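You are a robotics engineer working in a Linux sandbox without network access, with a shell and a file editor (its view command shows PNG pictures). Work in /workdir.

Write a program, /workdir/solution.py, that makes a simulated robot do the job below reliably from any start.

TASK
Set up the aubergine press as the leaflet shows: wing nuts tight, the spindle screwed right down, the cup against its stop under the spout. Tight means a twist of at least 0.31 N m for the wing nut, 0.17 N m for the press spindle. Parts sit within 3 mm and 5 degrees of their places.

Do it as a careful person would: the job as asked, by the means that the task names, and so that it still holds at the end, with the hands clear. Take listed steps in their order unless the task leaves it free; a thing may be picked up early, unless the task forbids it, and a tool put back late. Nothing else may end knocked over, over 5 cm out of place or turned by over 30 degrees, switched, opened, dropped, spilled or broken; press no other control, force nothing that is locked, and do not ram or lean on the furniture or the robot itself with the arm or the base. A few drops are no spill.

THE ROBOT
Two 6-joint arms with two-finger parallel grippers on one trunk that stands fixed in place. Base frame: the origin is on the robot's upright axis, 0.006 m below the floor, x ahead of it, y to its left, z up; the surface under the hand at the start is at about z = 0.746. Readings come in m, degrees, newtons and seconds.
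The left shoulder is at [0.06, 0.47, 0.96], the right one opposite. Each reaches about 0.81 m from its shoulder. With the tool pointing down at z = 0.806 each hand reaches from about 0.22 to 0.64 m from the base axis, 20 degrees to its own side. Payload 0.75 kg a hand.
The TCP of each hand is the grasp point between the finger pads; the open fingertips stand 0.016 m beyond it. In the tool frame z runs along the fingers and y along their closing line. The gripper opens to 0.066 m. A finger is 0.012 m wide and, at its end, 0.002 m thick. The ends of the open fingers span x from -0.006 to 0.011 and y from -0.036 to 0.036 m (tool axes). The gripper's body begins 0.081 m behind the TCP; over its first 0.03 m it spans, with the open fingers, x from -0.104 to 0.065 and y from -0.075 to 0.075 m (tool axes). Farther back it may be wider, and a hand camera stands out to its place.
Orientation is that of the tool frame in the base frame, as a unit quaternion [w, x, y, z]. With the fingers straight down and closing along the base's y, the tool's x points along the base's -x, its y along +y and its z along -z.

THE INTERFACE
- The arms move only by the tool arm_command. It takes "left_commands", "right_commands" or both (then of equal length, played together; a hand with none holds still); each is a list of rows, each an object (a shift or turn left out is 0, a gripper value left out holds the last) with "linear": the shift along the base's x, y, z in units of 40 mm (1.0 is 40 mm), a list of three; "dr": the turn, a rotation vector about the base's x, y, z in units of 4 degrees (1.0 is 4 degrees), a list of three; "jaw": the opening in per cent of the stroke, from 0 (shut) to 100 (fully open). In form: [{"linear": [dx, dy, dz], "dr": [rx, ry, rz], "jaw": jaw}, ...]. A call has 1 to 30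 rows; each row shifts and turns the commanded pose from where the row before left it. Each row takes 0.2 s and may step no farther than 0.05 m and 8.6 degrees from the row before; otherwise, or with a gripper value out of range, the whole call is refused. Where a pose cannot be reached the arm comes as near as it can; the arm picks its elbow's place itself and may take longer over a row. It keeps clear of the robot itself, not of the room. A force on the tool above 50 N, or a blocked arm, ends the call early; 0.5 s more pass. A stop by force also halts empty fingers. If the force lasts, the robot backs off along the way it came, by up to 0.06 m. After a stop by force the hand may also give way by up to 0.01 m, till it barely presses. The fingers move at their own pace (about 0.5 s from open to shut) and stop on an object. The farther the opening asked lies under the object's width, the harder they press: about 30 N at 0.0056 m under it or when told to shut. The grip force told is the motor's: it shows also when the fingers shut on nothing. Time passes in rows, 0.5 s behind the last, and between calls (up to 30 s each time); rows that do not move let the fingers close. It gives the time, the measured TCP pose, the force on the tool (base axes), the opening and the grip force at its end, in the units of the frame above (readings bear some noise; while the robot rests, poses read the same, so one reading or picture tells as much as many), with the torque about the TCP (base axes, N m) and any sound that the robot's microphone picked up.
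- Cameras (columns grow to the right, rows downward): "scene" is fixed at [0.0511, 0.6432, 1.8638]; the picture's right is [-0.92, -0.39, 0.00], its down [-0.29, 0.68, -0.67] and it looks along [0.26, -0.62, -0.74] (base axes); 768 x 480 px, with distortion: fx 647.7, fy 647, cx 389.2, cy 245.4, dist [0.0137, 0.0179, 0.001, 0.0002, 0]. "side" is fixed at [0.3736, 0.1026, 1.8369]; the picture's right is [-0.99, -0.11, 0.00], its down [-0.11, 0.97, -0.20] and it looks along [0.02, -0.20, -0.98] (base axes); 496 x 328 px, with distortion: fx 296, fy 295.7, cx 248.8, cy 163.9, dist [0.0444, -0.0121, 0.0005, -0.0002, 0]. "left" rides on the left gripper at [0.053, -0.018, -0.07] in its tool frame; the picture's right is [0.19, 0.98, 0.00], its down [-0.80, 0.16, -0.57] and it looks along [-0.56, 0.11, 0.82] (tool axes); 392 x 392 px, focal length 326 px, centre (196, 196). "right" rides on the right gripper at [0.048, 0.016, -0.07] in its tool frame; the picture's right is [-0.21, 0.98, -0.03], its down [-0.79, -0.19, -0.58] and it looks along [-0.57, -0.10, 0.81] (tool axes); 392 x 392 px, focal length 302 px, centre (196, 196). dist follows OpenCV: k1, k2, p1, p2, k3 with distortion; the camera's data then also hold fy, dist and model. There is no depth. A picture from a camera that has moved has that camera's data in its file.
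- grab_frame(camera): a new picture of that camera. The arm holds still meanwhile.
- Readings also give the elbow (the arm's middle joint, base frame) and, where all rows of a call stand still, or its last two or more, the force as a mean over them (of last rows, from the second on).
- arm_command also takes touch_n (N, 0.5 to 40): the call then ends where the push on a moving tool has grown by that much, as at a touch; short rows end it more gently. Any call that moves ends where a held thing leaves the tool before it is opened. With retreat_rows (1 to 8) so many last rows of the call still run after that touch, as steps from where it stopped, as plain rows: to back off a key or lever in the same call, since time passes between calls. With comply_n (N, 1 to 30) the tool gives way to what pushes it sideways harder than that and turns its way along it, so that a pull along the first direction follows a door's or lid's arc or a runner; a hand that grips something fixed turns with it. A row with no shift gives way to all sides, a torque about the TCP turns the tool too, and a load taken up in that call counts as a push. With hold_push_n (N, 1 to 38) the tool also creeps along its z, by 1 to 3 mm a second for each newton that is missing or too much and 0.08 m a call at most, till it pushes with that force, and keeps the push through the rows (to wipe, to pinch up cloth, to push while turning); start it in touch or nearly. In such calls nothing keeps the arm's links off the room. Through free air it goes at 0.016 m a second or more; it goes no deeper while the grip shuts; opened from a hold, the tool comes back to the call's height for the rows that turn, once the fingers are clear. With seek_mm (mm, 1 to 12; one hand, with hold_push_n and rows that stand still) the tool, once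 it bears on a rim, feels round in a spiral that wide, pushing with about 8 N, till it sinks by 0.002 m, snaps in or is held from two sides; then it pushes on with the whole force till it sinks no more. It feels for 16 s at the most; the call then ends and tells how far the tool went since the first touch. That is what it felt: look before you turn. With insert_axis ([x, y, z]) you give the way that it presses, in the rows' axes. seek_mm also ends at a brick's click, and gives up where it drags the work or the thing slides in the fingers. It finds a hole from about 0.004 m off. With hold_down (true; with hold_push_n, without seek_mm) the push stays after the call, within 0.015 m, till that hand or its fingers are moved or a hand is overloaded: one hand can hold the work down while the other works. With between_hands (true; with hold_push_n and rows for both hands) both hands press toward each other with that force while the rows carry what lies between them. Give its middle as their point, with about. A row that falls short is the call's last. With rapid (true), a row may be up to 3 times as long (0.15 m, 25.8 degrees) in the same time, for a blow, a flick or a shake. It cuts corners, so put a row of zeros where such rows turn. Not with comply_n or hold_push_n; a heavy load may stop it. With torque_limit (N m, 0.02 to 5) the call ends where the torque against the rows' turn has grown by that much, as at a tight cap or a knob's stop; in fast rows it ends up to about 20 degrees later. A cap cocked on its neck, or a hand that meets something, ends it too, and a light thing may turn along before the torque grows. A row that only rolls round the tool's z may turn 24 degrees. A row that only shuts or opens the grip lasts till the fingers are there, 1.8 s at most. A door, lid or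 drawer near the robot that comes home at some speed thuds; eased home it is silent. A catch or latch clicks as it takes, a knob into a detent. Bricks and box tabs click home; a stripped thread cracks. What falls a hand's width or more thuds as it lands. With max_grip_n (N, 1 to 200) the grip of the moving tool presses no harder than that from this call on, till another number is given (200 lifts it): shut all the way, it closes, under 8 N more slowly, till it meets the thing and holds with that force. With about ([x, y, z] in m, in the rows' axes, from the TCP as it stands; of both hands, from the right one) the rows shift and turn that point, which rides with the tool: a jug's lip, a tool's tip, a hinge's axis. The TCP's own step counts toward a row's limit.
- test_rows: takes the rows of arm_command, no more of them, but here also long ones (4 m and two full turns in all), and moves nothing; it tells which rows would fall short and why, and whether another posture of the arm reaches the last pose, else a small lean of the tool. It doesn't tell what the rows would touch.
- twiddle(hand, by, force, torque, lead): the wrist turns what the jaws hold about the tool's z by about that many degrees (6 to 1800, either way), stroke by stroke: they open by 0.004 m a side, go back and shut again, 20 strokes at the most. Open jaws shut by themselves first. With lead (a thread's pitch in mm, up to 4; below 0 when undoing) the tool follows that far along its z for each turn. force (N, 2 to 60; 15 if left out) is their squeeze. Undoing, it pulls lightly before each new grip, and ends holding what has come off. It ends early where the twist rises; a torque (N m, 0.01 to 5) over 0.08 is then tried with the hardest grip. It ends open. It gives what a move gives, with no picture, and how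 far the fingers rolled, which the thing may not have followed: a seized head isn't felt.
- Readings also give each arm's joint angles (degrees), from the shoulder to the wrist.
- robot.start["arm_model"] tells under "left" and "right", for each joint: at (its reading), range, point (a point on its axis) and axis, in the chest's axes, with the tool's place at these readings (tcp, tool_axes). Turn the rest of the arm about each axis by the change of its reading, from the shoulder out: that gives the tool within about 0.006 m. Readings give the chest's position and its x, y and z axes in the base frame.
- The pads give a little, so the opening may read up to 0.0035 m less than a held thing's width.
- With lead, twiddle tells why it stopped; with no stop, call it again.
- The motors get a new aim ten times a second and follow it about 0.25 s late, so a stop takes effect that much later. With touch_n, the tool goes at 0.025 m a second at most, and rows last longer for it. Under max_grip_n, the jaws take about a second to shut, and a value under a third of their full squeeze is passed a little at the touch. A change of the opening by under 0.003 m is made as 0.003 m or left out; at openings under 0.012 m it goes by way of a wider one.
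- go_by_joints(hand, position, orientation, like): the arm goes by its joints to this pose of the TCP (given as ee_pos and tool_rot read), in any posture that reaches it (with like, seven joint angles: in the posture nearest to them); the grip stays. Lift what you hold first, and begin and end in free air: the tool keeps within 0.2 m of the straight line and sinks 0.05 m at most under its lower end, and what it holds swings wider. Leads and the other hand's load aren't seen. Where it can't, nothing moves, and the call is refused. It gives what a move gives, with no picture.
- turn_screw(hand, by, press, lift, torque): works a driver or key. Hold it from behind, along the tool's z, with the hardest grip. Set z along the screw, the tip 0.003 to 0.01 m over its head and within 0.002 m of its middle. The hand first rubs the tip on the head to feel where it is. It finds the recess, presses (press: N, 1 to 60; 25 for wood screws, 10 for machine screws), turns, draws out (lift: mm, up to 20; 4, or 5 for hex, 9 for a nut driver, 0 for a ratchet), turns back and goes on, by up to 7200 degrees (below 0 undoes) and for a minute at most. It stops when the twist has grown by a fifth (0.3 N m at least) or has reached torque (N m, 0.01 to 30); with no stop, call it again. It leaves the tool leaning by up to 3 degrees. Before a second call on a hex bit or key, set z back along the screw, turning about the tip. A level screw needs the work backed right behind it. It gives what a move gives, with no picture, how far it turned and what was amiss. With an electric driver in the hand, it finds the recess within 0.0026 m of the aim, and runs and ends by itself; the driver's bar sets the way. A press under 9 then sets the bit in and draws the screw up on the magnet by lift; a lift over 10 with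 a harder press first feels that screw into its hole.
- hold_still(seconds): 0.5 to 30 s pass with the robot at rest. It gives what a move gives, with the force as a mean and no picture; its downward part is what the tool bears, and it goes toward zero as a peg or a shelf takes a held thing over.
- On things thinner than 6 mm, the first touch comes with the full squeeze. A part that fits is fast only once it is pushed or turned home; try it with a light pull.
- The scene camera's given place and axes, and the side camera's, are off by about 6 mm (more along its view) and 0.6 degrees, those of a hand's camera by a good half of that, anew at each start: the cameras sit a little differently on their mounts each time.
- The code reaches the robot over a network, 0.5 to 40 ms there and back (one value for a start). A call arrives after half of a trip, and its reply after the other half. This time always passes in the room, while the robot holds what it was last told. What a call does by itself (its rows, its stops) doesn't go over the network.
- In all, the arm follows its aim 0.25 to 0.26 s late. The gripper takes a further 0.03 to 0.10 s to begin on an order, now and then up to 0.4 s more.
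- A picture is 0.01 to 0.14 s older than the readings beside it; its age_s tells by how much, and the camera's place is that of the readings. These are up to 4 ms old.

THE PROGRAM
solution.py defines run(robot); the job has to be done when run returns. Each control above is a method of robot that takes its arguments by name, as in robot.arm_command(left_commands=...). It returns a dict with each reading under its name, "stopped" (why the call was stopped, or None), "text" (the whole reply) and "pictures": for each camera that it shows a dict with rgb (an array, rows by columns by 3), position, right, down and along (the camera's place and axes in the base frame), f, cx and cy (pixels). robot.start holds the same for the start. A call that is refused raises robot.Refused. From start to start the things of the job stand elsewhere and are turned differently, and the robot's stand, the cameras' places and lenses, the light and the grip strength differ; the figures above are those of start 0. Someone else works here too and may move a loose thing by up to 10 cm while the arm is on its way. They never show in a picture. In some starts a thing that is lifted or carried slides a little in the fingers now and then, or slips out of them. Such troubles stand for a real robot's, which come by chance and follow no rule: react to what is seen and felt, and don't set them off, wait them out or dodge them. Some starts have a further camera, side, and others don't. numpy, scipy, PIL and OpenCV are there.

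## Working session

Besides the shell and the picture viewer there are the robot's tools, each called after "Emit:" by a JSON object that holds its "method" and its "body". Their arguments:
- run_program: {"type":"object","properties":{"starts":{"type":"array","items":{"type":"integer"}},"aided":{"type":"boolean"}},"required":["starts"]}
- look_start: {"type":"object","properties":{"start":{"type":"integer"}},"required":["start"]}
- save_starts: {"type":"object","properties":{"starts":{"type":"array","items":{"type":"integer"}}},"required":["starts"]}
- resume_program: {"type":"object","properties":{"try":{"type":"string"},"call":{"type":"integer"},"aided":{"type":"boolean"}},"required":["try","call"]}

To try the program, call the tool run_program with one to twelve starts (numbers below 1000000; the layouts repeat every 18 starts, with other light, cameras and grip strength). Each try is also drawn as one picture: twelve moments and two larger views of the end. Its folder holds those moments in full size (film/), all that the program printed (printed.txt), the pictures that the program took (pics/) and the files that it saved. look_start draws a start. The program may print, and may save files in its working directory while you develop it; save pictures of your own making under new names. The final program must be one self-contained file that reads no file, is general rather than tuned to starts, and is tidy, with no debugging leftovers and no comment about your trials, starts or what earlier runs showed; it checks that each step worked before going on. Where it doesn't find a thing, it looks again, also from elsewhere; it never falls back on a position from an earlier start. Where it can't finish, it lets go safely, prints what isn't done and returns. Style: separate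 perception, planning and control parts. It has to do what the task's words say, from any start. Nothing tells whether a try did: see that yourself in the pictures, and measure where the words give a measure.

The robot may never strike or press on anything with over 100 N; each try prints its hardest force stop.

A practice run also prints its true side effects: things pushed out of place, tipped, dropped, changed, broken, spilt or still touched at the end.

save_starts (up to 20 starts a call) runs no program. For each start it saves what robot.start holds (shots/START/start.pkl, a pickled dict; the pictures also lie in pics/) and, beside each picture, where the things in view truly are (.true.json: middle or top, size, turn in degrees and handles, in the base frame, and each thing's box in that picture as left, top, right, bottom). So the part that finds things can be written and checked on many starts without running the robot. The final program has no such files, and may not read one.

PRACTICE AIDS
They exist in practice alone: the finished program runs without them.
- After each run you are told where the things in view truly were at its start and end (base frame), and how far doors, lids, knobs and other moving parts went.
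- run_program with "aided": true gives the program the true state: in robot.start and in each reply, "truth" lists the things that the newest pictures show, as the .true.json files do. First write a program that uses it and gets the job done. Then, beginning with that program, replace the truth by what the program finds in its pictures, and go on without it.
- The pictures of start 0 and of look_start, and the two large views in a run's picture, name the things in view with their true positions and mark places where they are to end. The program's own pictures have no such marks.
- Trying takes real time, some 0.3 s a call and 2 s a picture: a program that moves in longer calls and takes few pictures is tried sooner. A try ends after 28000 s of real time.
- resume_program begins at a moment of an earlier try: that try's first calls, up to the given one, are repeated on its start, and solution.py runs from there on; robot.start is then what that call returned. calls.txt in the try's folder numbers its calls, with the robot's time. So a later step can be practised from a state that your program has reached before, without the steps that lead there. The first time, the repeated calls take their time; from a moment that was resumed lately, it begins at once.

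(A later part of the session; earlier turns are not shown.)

```bash
cd /workdir && wc -l src/*.py && cat build.py && cat src/f_plan.py
```

```text
   180 src/a_geom.py
   191 src/b_shapes.py
   277 src/c_calib.py
   233 src/d_vision.py
    82 src/e_scene.py
   422 src/f_plan.py
   226 src/g_control.py
   460 src/h_job.py
   157 src/i_steps.py
    93 src/kin.py
  2321 total
#!/usr/bin/env python3
"""build.py final | build.py EXP [RUN CALL]"""
import sys,glob,pickle,zlib,base64,re
src=''.join(open(f).read() for f in sorted(glob.glob('/workdir/src/[a-z]_*.py')))
if sys.argv[1]=='final':
    src=re.sub(r'(?m)^ *say\(.*\n','',src)
else:
    R={}
    for run,n in zip(sys.argv[2::2],sys.argv[3::2]):
        C=pickle.load(open(f'/workdir/runs/{run}/log.pkl','rb'))['calls']; n=int(n); C=[c for c in C if c['n']<=n]
        print(C[-1]['n'],C[-1]['name'],C[-1]['where'])
        rep=[c['reply'] for c in C if 'left_ee_pos' in c['reply']][-1]
        R[rep['clock']]=dict(n=n,state=C[-1]['state'],reply=rep)
    R=base64.b64encode(zlib.compress(pickle.dumps(R))).decode() if R else None
    src+=open('/workdir/dev/wrap.py').read()+f'RESUME={R!r}\n'+open(f'/workdir/exp/{sys.argv[1]}.py').read()
import lint; lint.check(src,sys.argv[1]=='final'); compile(src,'solution.py','exec'); open('/workdir/solution.py','w').write(src)


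# ======================================================================================
# Planning
# ======================================================================================

Grip = namedtuple("Grip", "point turn pad width cost", defaults=(0.0,))
Grip.__doc__ = """A way to hold a thing (mm, degrees): its point between the pads, the tool's heading from its x axis,
how far that point lies behind the fingertips, and its width there."""
Handling = namedtuple("Handling", "grips leans force lift")
Handling.__doc__ = """How a kind of thing is carried: the tool's leans, best first, the squeeze (N), the lift (mm)."""
Thread = namedtuple("Thread", "pitch travel")
Thread.__doc__ = """How far a thing sinks with each turn, and from where it is set on to where it is tight (mm)."""
Place = namedtuple("Place", "poses entry sweep", defaults=(0.0,))
Place.__doc__ = """One end of a carry: poses that will do, the offset of the way in, a turn to leave room for."""
Hold = namedtuple("Hold", "cost hand grip tool")
Hold.__doc__ = """A grip by one hand at one lean; tool is the tool's pose in the thing's frame."""
Leg = namedtuple("Leg", "cost hold start goal")
Leg.__doc__ = """One carry, with the thing's pose at each end."""
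Stance = namedtuple("Stance", "hand lean heading")
Stance.__doc__ = """The hand that screws a thing, the tool's lean, and the heading from which strokes are counted."""

BOSS, WING_TIPS, KNOB = Grip((0, 0, 8.5), 0, 3, 18), Grip((0, 0, 14.5), 90, 7, 46), Grip((0, 0, 87), 30, 10, 50)
HANDLING = {
    "basket": Handling([Grip((0, y, 67), 0, 9, 4) for y in (47.4, -47.4)], (10, 20, 30, 38, 45), 200, 35),
    "plunger": Handling([Grip((0, 0, 37), 0, 7, 30)], (25, 35, 42, 46, 50, 54, 12, 0), 200, 30),
    "tube": Handling([Grip((0, 0, 140), 0, 12, 20)], (50, 60, 40, 70, 30, 78, 20), 200, 45),
    "crossbar": Handling([Grip((-x, 0, 9), 0, 4, 34, 0.02 * x) for x in (0, 14, 28)],
                         (20, 30, 38, 44, 49, 10), 200, 35),
    "nut": Handling([BOSS._replace(turn=a, cost=0.04 * abs(a)) for a in (0, -14, 14)]
                    + [WING_TIPS._replace(turn=90 + a, cost=1.2 + 0.1 * abs(a)) for a in (0, -8, 8)],
                    (15, 22, 28, 34, 40, 46, 5), 200, 30),
    "spindle": Handling([KNOB], (15, 25, 32, 39, 46, 53, 60, 5), 200, 50),
    "cup": Handling([Grip((0, 0, 31), 0, 9, 55)], (30, 38, 43, 48, 20, 53, 10), 15, 30),
}
THREADS = {"nut": Thread(1.25, 8.3), "spindle": Thread(2.0, 20.0)}
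JOINT_LOW = np.radians([-167, -96, 30, -167, 15, -167])
JOINT_HIGH = np.radians([167, 67, 165, 167, 119, 167])
JOINT_RAMP = np.radians([15, 8, 25, 15, 20, 15])
PAD_MIDDLE, FINGERTIP = 3.0, 16.0
FINGER_END = np.array([PAD_MIDDLE, 0.0, FINGERTIP]) * MM
WING_SPOT = np.array([16.5, 6.0, 13.0])  # where the fingers' end is as it pushes a wing: along it, behind it, up (mm)
PRESS_SPOT = np.array([18.0, 2.2, 14.0])  # where a finger's edge meets a wing to force it on (mm)
WING_GAP, SWEEP_END, KNOB_SWING = 18 * DEG, 8 * DEG, 30 * DEG
BASKET_WEIGHT = 6.3  # N at the most; the other parts are light
HOVER = 24 * MM
RELAY_COST = 1.5


def finger_probes():
    """Points on the skin of a finger whose pad is at y = 0."""
    zs, points = (-80, -55, -35, 16), []
    sections = np.array([(-24, 31, 6, 26), (-24, 31, 5.5, 26), (-19, 25, 3.5, 22), (-3, 9, 0, 2)])
    for z in (*range(-80, -24, 8), *range(-24, 17, 5)):
        x0, x1, y0, y1 = (np.interp(z, zs, values) for values in sections.T)
        points += [(x, y, z) for x in np.linspace(x0, x1, 2 + int((x1 - x0) / 9)) for y in (y0, y1)]
        points += [(x, (y0 + y1) / 2, z) for x in (x0, x1)]
    return np.array(points) * MM


FINGER_PROBES = finger_probes()
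BODY_BALLS = np.array([(1, y, -92, 24) for y in range(-60, 61, 15)] + [(-2, 0, z, 36) for z in (-125, -150, -175)]
                      + [(-84, 0, -118, 36), (-52, 0, -122, 28)]) * MM


def joint_room(q):
    """For each joint, how far it is from full stretch, a straight wrist or its end: 0 there, 1 when well clear."""
    return np.minimum(np.minimum(q - JOINT_LOW, JOINT_HIGH - q) / JOINT_RAMP, 1)


def strain(q):
    room = joint_room(q)
    return math.inf if room.min() < -0.15 else float(((1 - room) ** 2 - 10 * np.minimum(room, 0)).sum())


def lifting_power(hand, tool):
    """The weight (N) that the shoulder's motor can raise there, against the friction that comes with it."""
    arm_lever, load_lever = (norm(level(tool @ [0, 0, z] - shoulder(hand))) for z in (-0.1, 0.0))
    return (7.0 - 7.8 * arm_lever) / load_lever


def spun(pose, step_deg):
    """The pose turned about its own axis in steps all the way round."""
    return [pose @ Pose(r=rot_z(a * DEG)) for a in range(0, 360, step_deg)]


def approach(grasp):
    """The tool's poses on the way to a grasp: where it takes a last look, above the grasp, and the grasp."""
    above = grasp.shifted(0.028 * UP)
    return [above.shifted(-0.04 * grasp.r[:, 2]).turned(0.15 * np.cross(UP, grasp.r[:, 2])), above, grasp]


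def backed_off(tool):
    return tool.shifted(-0.06 * tool.r[:, 2])


def alike(thing):
    """The poses in which the thing would look just as it does."""
    return spun(thing.pose, SYMMETRY.get(thing.kind, 10))


def grip_pose(grip, scale, lean):
    """The tool's pose in the thing's frame."""
    axes = tool_axes(grip.turn * DEG, lean)
    return Pose((np.multiply(grip.point, scale) - axes @ [PAD_MIDDLE, 0, FINGERTIP - grip.pad]) * MM, axes)


def opening_for(grip):
    return min((grip.width + 20) * MM, JAW_STROKE)


def holds(thing):
    handling = HANDLING[thing.kind]
    return [Hold(0.08 * rank + grip.cost, hand, grip, grip_pose(grip, thing.scale, lean * DEG))
            for hand in SIDE for rank, lean in enumerate(handling.leans) for grip in handling.grips]


def best_leg(thing, takes, puts):
    """The cheapest carry, given each hold's best (cost, pose) at its two ends."""
    legs = []
    for hold, take, put in zip(holds(thing), takes, puts):
        if take and put:
            overload = max(BASKET_WEIGHT * (thing.kind == "basket") - lifting_power(hold.hand, take[1] @ hold.tool), 0)
            legs.append(Leg(hold.cost + take[0] + 1.5 * (put[0] + overload), hold, take[1], put[1]))
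    return min(legs, key=lambda leg: leg.cost, default=Leg(math.inf, None, None, None))


def poke_pose(nut, stance, angle, spot=WING_SPOT):
    """The tool's pose with the end of its shut fingers behind a wing that stands at this angle."""
    axes = tool_axes(stance.heading, stance.lean)
    return Pose(nut.pose.p + rot_z(stance.heading + angle) @ spot * nut.scale * MM - axes @ FINGER_END, axes)


def poke_place(nut, stance, tool):
    """The angle of a wing that the fingers' end touches, and how far out and how high (mm) it does so."""
    offset = (tool @ FINGER_END - nut.pose.p) / (nut.scale * MM)
    out = math.sqrt(max(norm(offset[:2]) ** 2 - WING_SPOT[1] ** 2, 0))
    angle = bearing(offset) - math.atan2(WING_SPOT[1], out) - stance.heading
    return wrap(angle - 115 * DEG) + 115 * DEG, out, offset[2]


def finger_edge(axes):
    """The front corner of the lower one of the open fingers, in the frame of a tool with these axes."""
    return np.array([-2.5, math.copysign(34, -axes[2, 1]), FINGERTIP]) * MM


def crank_pose(nut, stance):
    """The tool's pose with the edge of one open finger on the wing that lies along the nut's x axis. The finger is
    then a crank on the wrist, so the wrist's torque tells how hard it pushes."""
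    way = nut.pose.yaw - 90 * DEG - stance.heading
    axes = tool_axes(stance.heading, stance.lean, -math.atan2(math.sin(way), math.cos(way) * math.cos(stance.lean)))
    return Pose(nut.point(*PRESS_SPOT) - axes @ finger_edge(axes), axes)


def stroke_start(thing, stance):
    """The angle at which the next stroke begins: behind a wing that can be pushed away, or on two flats of a knob."""
    yaw = thing.pose.yaw - stance.heading
    if thing.kind == "nut":
        return wrap(yaw - 124 * DEG, math.pi) + 124 * DEG + WING_GAP
    return min(wrap(yaw + (KNOB.turn - 12) * DEG, 60 * DEG) + 12 * DEG, KNOB_SWING + 6 * DEG)


def working_poses(thing, stance):
    """The tool's poses while it screws a thing, from the highest to the lowest."""
    if thing.kind == "nut":
        poses, top = [poke_pose(thing, stance, angle * DEG) for angle in range(10, 231, 55)], HOVER
    else:
        poses, top = [knob_pose(thing, stance, share * KNOB_SWING) for share in np.linspace(-1.2, 1.2, 9)], 0.0
    return [pose.shifted(height * UP) for height in (top, -THREADS[thing.kind].travel * MM) for pose in poses]


def knob_pose(spindle, stance, angle):
    square = rot_z(stance.heading + angle - KNOB.turn * DEG)
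    return Pose(spindle.pose.p, square) @ grip_pose(KNOB, spindle.scale, stance.lean)


def cheapest(options, extra_cost):
    """The option (cost, ...) that is cheapest once a dear extra cost is added, or None."""
    best = None
    for option in sorted((o for o in options if o[0] < math.inf), key=lambda o: o[0]):
        if best and option[0] >= best[0]:
            break
        cost = option[0] + extra_cost(*option[1:])
        if cost < (best[0] if best else math.inf):
            best = (cost, *option[1:])
    return best


def crowding(clearance, least, ample):
    return math.inf if clearance < least else 2 * max(0.0, (ample - clearance) / (ample - least)) ** 2


class Planner:
    """Chooses grips, viewpoints and free routes. It moves nothing."""

    def __init__(self, rig, scene):
        self.rig, self.scene = rig, scene
        self.arms = {}

    def note_arms(self, joints, openings):
        self.arms = {hand: (joints[hand], openings[hand]) for hand in SIDE}

    def obstacles(self, hand=None, without=None):
        """The things about, and with a hand named, the other arm and its load."""
        things = self.scene.others(without) + [Thing("trunk", Pose())]
        if hand:
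            (q, opening), load = self.arms[OTHER[hand]], self.scene.held.get(OTHER[hand])
            things += self.rig.bodies(OTHER[hand], q, opening)
            things += [load.at(self.rig.tool(OTHER[hand], q) @ load.pose)] if load else []
        return things

    def balls(self, hand, qs, opening, load):
        """Middles (posture x ball x 3) and radii of balls that cover the arm and its load."""
        finger, camera = FINGER_PROBES + [0, opening / 2, 0], self.rig.mount(hand) @ [0, 0, -13 * MM]
        points = np.vstack([finger, finger * [1, -1, 1]] + ([load.surface()] if load else []))
        balls = np.vstack([np.pad(points, ((0, 0), (0, 1))), BODY_BALLS, [*camera, 14 * MM],
                           [32 * MM, camera[1], -84 * MM, 10 * MM]])
        middles = []
        for q in qs:
            hinges, tool = self.rig.limbs(hand, q)
            middles.append(np.vstack([tool @ balls[:, :3], np.linspace(hinges[1], hinges[2], 8)]))
        return np.array(middles), np.concatenate([balls[:, 3], np.full(8, 40 * MM)])

    def clearance(self, hand, qs, opening, obstacles, load=None, finger_bonus=0.0, floor=0.015):
        """For each posture the least distance, up to 5 cm, to the obstacles and to a floor above the table."""
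        middles, radii = self.balls(hand, qs, opening, load)
        radii = np.broadcast_to(np.where(radii, radii, -finger_bonus), middles.shape[:2])
        gaps = np.minimum(middles[..., 2] - np.minimum(radii, 9 * radii) - self.rig.table - floor, 0.05)
        for thing in obstacles:
            near = thing.bounds_distance(middles) - radii < gaps.min(1, keepdims=True)
            if near.any():
                gaps[near] = np.minimum(gaps[near], thing.distance(middles[near]) - radii[near])
        return gaps.min(1)

    def blend(self, hand, a, b):
        """Postures from a to b; a load tilts no more than it must. None if the arm can't follow them."""
        shares = np.linspace(0, 1, 3 + int(np.abs((b - a) * [1, 1, 0.7, 0.4, 0.4, 0.4]).max() / (1.2 * DEG)))
        qs = a + np.outer(shares, b - a)
        if hand in self.scene.held:
            ups = [self.rig.tool(hand, q).r[2] for q in (a, b)]
            for i, share in enumerate(shares):
                hinges, tool = self.rig.limbs(hand, qs[i])
                righting = np.cross(tool.r @ unit(ups[0] + share * (ups[1] - ups[0])), UP)
                qs[i] = self.rig.joints(hand, tool.turned(righting, hinges[2]))
            room = joint_room(qs)
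            if np.abs(np.diff(qs, axis=0)).max() > 15 * DEG or room.min() < min(room[[0, -1]].min(), -0.15) - 0.2:
                return None
            if self.scene.held[hand].kind == "basket" and self.overtaxes(hand, qs):
                return None
        return qs

    def overtaxes(self, hand, qs):
        """Whether the shoulder has to raise the basket where it may be too weak, and is weaker than where it is now."""
        now, *powers = (lifting_power(hand, forward(hand, q)) for q in (self.arms[hand][0], *qs[1:]))
        rises = np.maximum(-np.diff(qs[:, 1]), 0)
        return rises[np.less(powers, min(BASKET_WEIGHT, now - 0.1))].sum() > 1 * DEG

    def drag(self, hand):
        """The tool's pose after drawing its load over the table, past the other things, to where it lifts best."""
        (q, opening), load, options = self.arms[hand], self.scene.held[hand], []
        tool, obstacles = self.rig.tool(hand, q), self.obstacles(hand)
        for turn, length in itertools.product(range(-60, 61, 20), (0.03, 0.06, 0.09)):
            goal = tool.shifted(length * along(bearing(shoulder(hand) - tool.p) + turn * DEG))
            qs = [self.rig.joints(hand, pose) for pose in straight(tool, goal, 6)[1:]]
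            options.append((max(map(strain, qs)) - lifting_power(hand, goal), goal, qs))
        best = cheapest(options, lambda goal, qs: crowding(
            self.clearance(hand, qs, opening, obstacles, load, floor=-0.05).min(), 5 * MM, 15 * MM))
        if best is None:
            raise Trouble(f"the {load.kind} can't be drawn nearer")
        return best[1]

    def retreats(self, hand, q):
        """The posture itself, and some with the tool higher and nearer to the shoulder."""
        tool = self.rig.tool(hand, q)
        inward = unit(level(shoulder(hand) - tool.p))
        qs = [self.rig.joints(hand, tool.shifted(up * UP + back * inward))
              for up in (0.0, 0.04, 0.1, 0.18, 0.28) for back in (0.0, 0.05, 0.12, 0.22) if up or back]
        return [q] + [v for v in qs if strain(v) < math.inf]

    def route(self, hand, goal):
        """Finely spaced postures that lead the arm, with what it holds, to the goal posture."""
        (start, opening), load = self.arms[hand], self.scene.held.get(hand)
        obstacles, known = self.obstacles(hand), {}
        ends = np.array([self.rig.tool(hand, q).p for q in (start, goal)])
        end_gaps = self.clearance(hand, [start, goal], opening, obstacles, load)

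        def stretch(a, b, margin):
            key = a.tobytes() + b.tobytes()
            if key not in known:
                qs, least = self.blend(hand, a, b), -1.0
                if qs is not None:
                    places = np.array([self.rig.tool(hand, q).p for q in qs])
                    gaps = self.clearance(hand, qs, opening, obstacles, load)
                    excused = (end_gaps - 2 * MM + 0.12 * norm(places[:, None] - ends)).min(1)
                    least = gaps[gaps < excused].min(initial=1.0)
                known[key] = qs, least
            return known[key][0] if known[key][1] > margin else None

        ways = [[start, a, b, goal] for a in self.retreats(hand, start) for b in self.retreats(hand, goal)]
        ways.sort(key=lambda way: np.abs(np.diff(way, axis=0)[:, :3]).max(1).sum())
        for margin in (0.035, 0.02, 0.008):
            for way in ways:
                if all(stretch(way[i], way[i + 1], margin) is not None for i in (0, 2, 1)):
                    return np.vstack([stretch(a, b, margin) for a, b in zip(way, way[1:])])
        raise Trouble(f"the {hand} arm has no free route")

    def lookout(self, hand, points, distance, eyes=(), screens=()):
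        """A posture from which the hand's camera sees the points well, and not as the eyes before did."""
        middle, obstacles, options = points.mean(0), self.obstacles(hand) + list(screens), []
        for turn, lean, far in itertools.product(range(-90, 91, 15), range(-25, 56, 16), (1, 1.3, 1.7, 2.2)):
            axes = tool_axes(bearing(middle - shoulder(hand)) + turn * DEG, lean * DEG)
            camera = Pose(r=axes) @ self.rig.mount(hand)
            ray = camera.r @ unit([0, -0.17, 1])
            q = self.rig.joints(hand, Pose(middle - far * distance * ray - camera.p, axes))
            sameness = sum(4 * max(0.0, 1 - norm(np.cross(ray, unit(middle - eye))) / 0.75) for eye in eyes)
            cost = strain(q) + 1.5 * far + sameness + 0.3 * np.abs(q - self.arms[hand][0]).max()
            options.append((cost, q, middle - far * distance * ray))

        def hindrance(q, eye):
            cost = crowding(self.clearance(hand, [q], JAW_STROKE, obstacles)[0], 0.028, 0.045)
            if cost < math.inf:
                lifted = points + 3 * MM * unit(eye - points)
                cost += 6 * np.any([thing.hides(eye, lifted) for thing in obstacles], axis=0).mean()
            return cost

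        best = cheapest(options, hindrance)
        if best is None:
            raise Trouble(f"the {hand} camera can't be brought into view")
        return best[1]

    def tightness(self, hand, qs, opening, obstacles):
        gaps = self.clearance(hand, qs, opening, obstacles, finger_bonus=3 * MM, floor=0.0)
        return crowding(gaps.min(), 3 * MM, 13 * MM)

    def best_end(self, name, hold, place):
        """The cheapest (cost, pose) among the poses at one end of a carry with this hold, or None."""
        options = []
        for pose in place.poses:
            tool = pose @ hold.tool
            if tool.r[2, 2] < 0 and strain(self.rig.joints(hold.hand, tool)) < math.inf:
                tools = [tool.shifted(t * place.entry) for t in (1, 0.6, 0.3)] + approach(tool)
                tools += [tool.turned(t * place.sweep * UP, pose.p) for t in (0.5, 1) if place.sweep]
                qs = np.array([self.rig.joints(hold.hand, t) for t in tools])
                cost = max(map(strain, qs)) + 0.05 * (np.ptp(qs, axis=0).max() ** 4 + qs[0, 5] ** 2) + 6 * pose.tilt
                if name == "basket":  # far out, its weight adds so much friction that the arm can hardly lift it
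                    cost += 200 * max(norm(level(tool.p - shoulder(hold.hand))) - 0.6, 0.0) ** 2
                options.append((cost, pose, qs))
        obstacles = self.obstacles(without=name)
        return cheapest(options, lambda pose, qs: self.tightness(hold.hand, qs, opening_for(hold.grip), obstacles))

    def ends(self, name, place):
        return [self.best_end(name, hold, place) for hold in holds(self.scene.things[name])]

    def spare_places(self, name, thing):
        """Free places on the table where both hands reach, the roomiest first."""
        obstacles, places = self.obstacles(without=name), []
        spots = np.array(list(itertools.product(np.arange(0.25, 0.46, 0.02), np.arange(-0.14, 0.15, 0.02),
                                                [self.rig.table])))
        for yaw in range(0, 180, 20) if SYMMETRY.get(thing.kind) == 180 else [0]:
            points = spots[:, None] + thing.at(Pose(r=rot_z(yaw * DEG))).surface()[::3]
            room = np.min([obstacle.distance(points).min(1) for obstacle in obstacles], axis=0)
            for side in (-0.05, 0.05):
                best = np.argmax(np.minimum(room, 0.07) - 0.25 * norm(spots[:, :2] - [0.3, side]))
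                if room[best] > 0.02:
                    places.append((room[best], Place(alike(thing.at(Pose(spots[best], rot_z(yaw * DEG)))), HOVER * UP)))
        return [place for _, place in sorted(places, key=lambda item: -item[0])]

    def carry(self, name, place):
        """The whole cost, the next carry toward the place, and the spare place where that ends, if the thing has to
        change hands or be taken anew."""
        thing = self.scene.things[name]
        takes, puts = self.ends(name, Place(alike(thing), HANDLING[thing.kind].lift * MM * UP)), self.ends(name, place)
        direct = best_leg(thing, takes, puts)
        options = [(direct.cost, direct, None)]
        if direct.cost > RELAY_COST and thing.kind != "spindle":
            for spare in self.spare_places(name, thing):
                between = self.ends(name, spare)
                first = best_leg(thing, takes, between)
                options.append((first.cost + best_leg(thing, between, puts).cost + RELAY_COST, first, spare))
        return min(options, key=lambda option: option[0])

    def room_to_turn(self, hand, axis):
        """How far, up to a quarter turn, the tool can swing clockwise about the upright through this point."""
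        (q, opening), room = self.arms[hand], 20 * DEG
        tool, obstacles = self.rig.tool(hand, q), self.obstacles(hand)
        while room < 89 * DEG:
            turned = tool.turned(-(room + 8 * DEG) * UP, axis)
            qs = [self.rig.joints(hand, turned.shifted(height * UP)) for height in (0.0, HOVER)]
            if max(map(strain, qs)) + self.tightness(hand, qs, opening + 21 * MM, obstacles) == math.inf:
                break
            room += 5 * DEG
        return room

    def stance(self, name):
        """The easiest stance from which a thing can be screwed all the way down."""
        thing, options = self.scene.things[name], []
        for hand, lean, turn in itertools.product(SIDE, range(24, 61, 3), range(-30, 31, 10)):
            stance = Stance(hand, lean * DEG, bearing(thing.pose.p - shoulder(hand)) + turn * DEG)
            qs = [self.rig.joints(hand, pose) for pose in working_poses(thing, stance)]
            options.append((max(map(strain, qs)) + 0.025 * lean + 0.01 * abs(turn), stance, qs))
        obstacles, opening = self.obstacles(without=name), 0.0 if thing.kind == "nut" else JAW_STROKE
        best = cheapest(options, lambda stance, qs: self.tightness(stance.hand, qs[:len(qs) // 2], opening, obstacles))
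        if best is None:
            raise Trouble(f"no hand can turn the {name}")
        return best[1]

    def crank(self, name):
        """How best to force a nut on: the hand, the nut's pose with the wing to push along x, and the tool's pose."""
        nut, options = self.scene.things[name], []
        for hand, wing, lean, turn in itertools.product(SIDE, alike(nut), range(24, 61, 4), range(-30, 31, 10)):
            stance = Stance(hand, lean * DEG, bearing(wing.p - shoulder(hand)) + turn * DEG)
            angle = (wing.yaw - stance.heading) / DEG % 360
            if 40 < angle < 172:
                tool = crank_pose(nut.at(wing), stance)
                qs = [self.rig.joints(hand, pose) for pose in (backed_off(tool), tool.shifted(HOVER * UP), tool)]
                cost = 2 * max(map(strain, qs)) + 0.025 * lean + 0.005 * abs(turn) + 0.015 * abs(angle - 150)
                options.append((cost, qs, hand, wing, tool))
        obstacles = self.obstacles(without=name)
        best = cheapest(options, lambda qs, hand, *_: self.tightness(hand, qs, JAW_STROKE, obstacles))
        if best is None:
            raise Trouble(f"no hand can tighten the {name}")
        return best[2:]
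```

```bash
cd /workdir && cat src/g_control.py
```

```text
# ======================================================================================
# Control
# ======================================================================================

JOINT_SCATTER = np.array([0.06, 0.12, 0.25, 0.2, 0.2, 0.2]) * DEG
JOINT_GIVE = np.array([0.42, 0.43, 0.15, 0.7, 0.7, 2.6]) * DEG  # for each N m
LONGEST_LEAD = 0.075  # for one joint; an arm that stays 0.1 m behind its aim counts as blocked
SHOULDER_LIMIT = 4.7 * DEG  # a shoulder that lags by this much is giving all it has
JOINT_PACE = np.array([3.0, 3.0, 4.0, 5.5, 5.0, 7.0]) * DEG


class Link:
    """The line to the robot; keeps the newest readings."""

    def __init__(self, robot):
        self.robot, self.reply = robot, robot.start

    def call(self, name, **arguments):
        try:
            self.reply = getattr(self.robot, name)(**arguments)
        except self.robot.Refused as refusal:
            raise Trouble(f"the robot refused {name}: {refusal}") from refusal
        return self.reply

    def joints(self):
        return {hand: inverse(hand, read_pose(self.reply, hand)) for hand in SIDE}

    def openings(self):
        return {hand: self.reply[hand + "_opening"] for hand in SIDE}

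    def picture(self, camera):
        return self.robot.grab_frame(camera=camera)["pictures"][camera]


class Halted(Trouble):
    """The robot ended a move early."""


class Overloaded(Halted):
    """It did so for the force that it read; near full stretch the joints' friction alone can read as that much."""


def persist(move):
    """Makes a move, and takes it up again after a stop for force."""
    for _ in range(2):
        with suppress(Overloaded):
            return move()
    return move()


class Arm:
    """Moves one soft arm. Each joint rests anywhere within a friction band about its aim, so the
    aim is led ahead to move a joint and set in the middle of the band to keep it still."""

    def __init__(self, link, rig, hand):
        self.link, self.rig, self.hand = link, rig, hand
        self.bias, self.load = np.zeros(6), 0.0
        self.aim = self.q - self.band(self.q)[0]

    @property
    def q(self):
        return inverse(self.hand, read_pose(self.link.reply, self.hand))

    @property
    def tool(self):
        return self.rig.tool(self.hand, self.q)

    @property
    def opening(self):
        return self.link.reply[self.hand + "_opening"]

    @property
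    def heading(self):
        return bearing(self.tool.r[:, 1]) - 90 * DEG

    @property
    def roll_torque(self):
        """The torque on the tool about the fingers' direction; the joint that rolls them has next to no friction."""
        return self.tool.r[:, 2] @ self.link.reply[self.hand + "_ft_torque"]

    def give(self, q, force, point=FINGER_END):
        """How far each joint gives to a force on this point of the tool."""
        return JOINT_GIVE * (force @ jacobian(self.hand, q, point)[:3])

    def band(self, q):
        """The middle and the half width of each joint's band, from its aim."""
        elbow, wrist, tool = skeleton(self.hand, q)
        reach = norm(level(wrist + 0.1 * tool.r[:, 2] - shoulder(self.hand)))
        droop = 0.4 * jacobian(self.hand, q)[3:].T @ np.cross(UP, tool.r[:, 2])
        middle = np.radians([0.0, 2.9 * reach, 0.32, droop[3], droop[4], 0.0])
        half = np.radians([0.16, 0.25 + 1.8 * reach, 0.45, 0.15, 0.2, 0.15])
        sag = self.give(q, -self.load * UP)
        return middle + sag + self.bias, half + 0.4 * abs(sag)

    def relax(self):
        """Sets each aim to where the joint is, so that the arm neither presses nor creeps. Rows only tell changes
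        and their errors add up, so the aim is given outright."""
        self.bias = np.zeros(6)
        aim = self.q - self.band(self.q)[0]
        pose = forward(self.hand, aim)
        x, y, z, w = Rotation.from_matrix(pose.r).as_quat()
        with suppress(Trouble):
            self.link.call("go_by_joints", hand=self.hand, position=pose.p.tolist(), orientation=[w, x, y, z],
                           like=self.link.reply[self.hand + "_joint angles"])
            self.aim = aim

    def send(self, aims, rest=1):
        """Plays these aims, one a row unless a step is too long for that."""
        poses = [forward(self.hand, self.aim)]
        for before, aim in zip([self.aim] + aims, aims):
            step = forward(self.hand, aim).minus(poses[-1])
            pieces = 1 + int(max(norm(step[:3]) / 0.047, norm(step[3:]) / (8 * DEG)))
            poses += [forward(self.hand, q) for q in np.linspace(before, aim, pieces + 1)[1:]]
        steps = [b.minus(a) for a, b in zip(poses, poses[1:])] + [np.zeros(6)] * rest
        rows = [{"linear": (s[:3] / 0.04).tolist(), "dr": (s[3:] / (4 * DEG)).tolist()} for s in steps]
        self.aim = aims[-1]
        for i in range(0, len(rows), 30):
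            reply = self.link.call("arm_command", **{self.hand + "_commands": rows[i:i + 30]})
            if reply["stopped"] or "out of reach" in reply["text"]:
                self.aim = self.q if reply["stopped"] else self.aim
                self.relax()
                reason = reply["stopped"] or "out of reach"
                raise (Overloaded if "force" in reason else Halted)(f"the {self.hand} arm was stopped: {reason}")

    def follow(self, path):
        """Takes the joints through these values, one a row."""
        path = np.array([self.q, *path])
        ways = np.clip(np.diff(path, axis=0) / (0.03 * DEG), -1, 1)
        aims = []
        for q, way in zip(path, [0.7 * ways[0], *ways]):
            middle, half = self.band(q)
            aims.append(q - middle + way * half)
        self.send(aims, rest=2)

    def travel(self, route, pace=1.0):
        """Follows a finely spaced route, easing in and out."""
        route = np.array(route)
        done = np.concatenate([[0], np.cumsum(np.abs(np.diff(route, axis=0) / JOINT_PACE).max(1) + 1e-9)]) / pace
        rows = int(done[-1]) + 3
        speeds = np.minimum(np.minimum(np.arange(1, rows + 1), np.arange(rows, 0, -1)), 3)
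        marks = done[-1] * np.cumsum(speeds) / speeds.sum()
        self.follow(np.column_stack([np.interp(marks, done, joint) for joint in route.T]))

    def slide(self, goal, pace=0.5):
        """Moves the tool in a straight line."""
        persist(lambda: self.travel([self.rig.joints(self.hand, p) for p in straight(self.tool, goal, 16)], pace))

    def lift(self, height):
        """Raises a new load, and learns its weight from how far the shoulder lags; tells whether it came up."""
        goal = self.tool.shifted(height * UP)
        for _ in range(4):
            self.slide(goal, 0.3)
            lag, short = self.q[1] - self.rig.joints(self.hand, goal)[1], goal.p[2] - self.tool.p[2]
            self.load = float(np.clip(self.load + lag / (1.4 * self.give(self.q, -UP)[1]), 0, BASKET_WEIGHT))
            if short < 6 * MM or self.q[1] - self.aim[1] > SHOULDER_LIMIT:
                break
        return short < height / 2

    def swing(self, axis, angle, goal, pace=1.0):
        """Turns the tool about the upright through a point; on the way it makes up what it would miss a goal by."""
        start = self.tool
        poses = straight(start, goal.turned(-angle * UP, axis), 24)
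        self.travel([self.rig.joints(self.hand, pose.turned(part * UP, axis))
                     for pose, part in zip(poses, np.linspace(0, angle, 24))], pace)

    def miss(self, goal, point):
        """How far this point of the tool frame, and the tool's turn, are from where the goal has them."""
        return (goal @ Pose(point)).minus(self.tool @ Pose(point))

    def nudge(self, goal, point, tolerance, push=None, force=(0.0, 0.0, 0.0)):
        """One small move toward the goal, with this force, by as few joints as will do. The push turns the
        shoulder's aim on downward. Gives how far each joint ended from where it was expected."""
        q, miss = self.q, self.miss(goal, point) / tolerance
        effect = jacobian(self.hand, q + self.rig.errors[self.hand][12:], point) / tolerance[:, None]
        steps = [np.linalg.lstsq(effect * chosen, miss, rcond=1e-6)[0] * chosen
                 for chosen in itertools.product((0, 1), repeat=6)]
        may_rise = push is None and self.load < lifting_power(self.hand, self.tool)
        step = min((s for s in steps if may_rise or s[1] >= 0), key=lambda s: ((effect @ s - miss) ** 2).sum()
                   + ((effect * (s != 0) * (JOINT_SCATTER + 0.1 * abs(s))) ** 2).sum() * 0.5)
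        middle, half = self.band(q)
        longest = LONGEST_LEAD / norm(self.tool.p - shoulder(self.hand))
        aim = q + step - middle + np.sign(step) * half + self.give(q, np.array(force), point).clip(-longest, longest)
        if push is not None:
            aim[1] = q[1] + step[1] - middle[1] + half[1] + push
        with suppress(Overloaded):
            self.send([aim])
        return self.q - q - step

    def settle(self, goal, point=(0.0, 0.0, 0.0), aside=1 * MM, height=2 * MM, turn=1 * DEG, tries=12):
        """Brings the tool to the goal in free air; tells whether it came near."""
        tolerance = np.array([aside, aside, height, turn, turn, turn])
        for attempt in range(tries + 1):
            miss = self.miss(goal, point) / tolerance
            worst = max(norm(miss[:2]), abs(miss[2]), norm(miss[3:]))
            if worst < 1 + attempt / tries or attempt == tries:
                return worst < 4
            self.bias = np.clip(self.bias + 0.25 * self.nudge(goal, point, tolerance), -0.7 * DEG, 0.7 * DEG)

    def lower(self, goal, point=(0.0, 0.0, 0.0), gently=False):
        """Goes straight down to the goal, or until something bears the tool; gives the height that is left."""
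        tolerance, step = np.array([0.6 * MM, 0.6 * MM, 1.5 * MM, DEG, DEG, DEG]), 3.5 * MM
        push, height = 0.0, -self.miss(goal, point)[2]
        while push < (0.8 if gently else 1.3) * DEG and height > 0:
            self.nudge(goal.shifted((height - step) * UP), point, tolerance, push)
            sunk, height = height + self.miss(goal, point)[2], -self.miss(goal, point)[2]
            push = push + 0.45 * DEG if sunk < 0.9 * MM else max(push - 0.3 * DEG * (sunk > step), 0.0)
        return height

    def feed(self, goal):
        """Goes down to the goal in short stretches, and eases off wherever the load binds on its guide."""
        for _ in range(10):
            height = self.tool.p[2] - goal.p[2]
            if height < 5 * MM:
                return
            stop = goal.shifted(max(height - 30 * MM, 0) * UP)
            self.slide(stop, 0.3)
            if norm(self.tool.p - stop.p) > 6 * MM:
                say("binds", (self.tool.p - stop.p) / MM)
                self.relax()
                self.slide(goal.shifted((self.tool.p[2] - goal.p[2]) * UP), 0.2)

    def jaws(self, opening, force=200):
        rows = [{"jaw": float(np.clip(100 * opening / JAW_STROKE, 0, 100))}, {"linear": [0, 0, 0]}]
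        self.link.call("arm_command", max_grip_n=force, **{self.hand + "_commands": rows})
```

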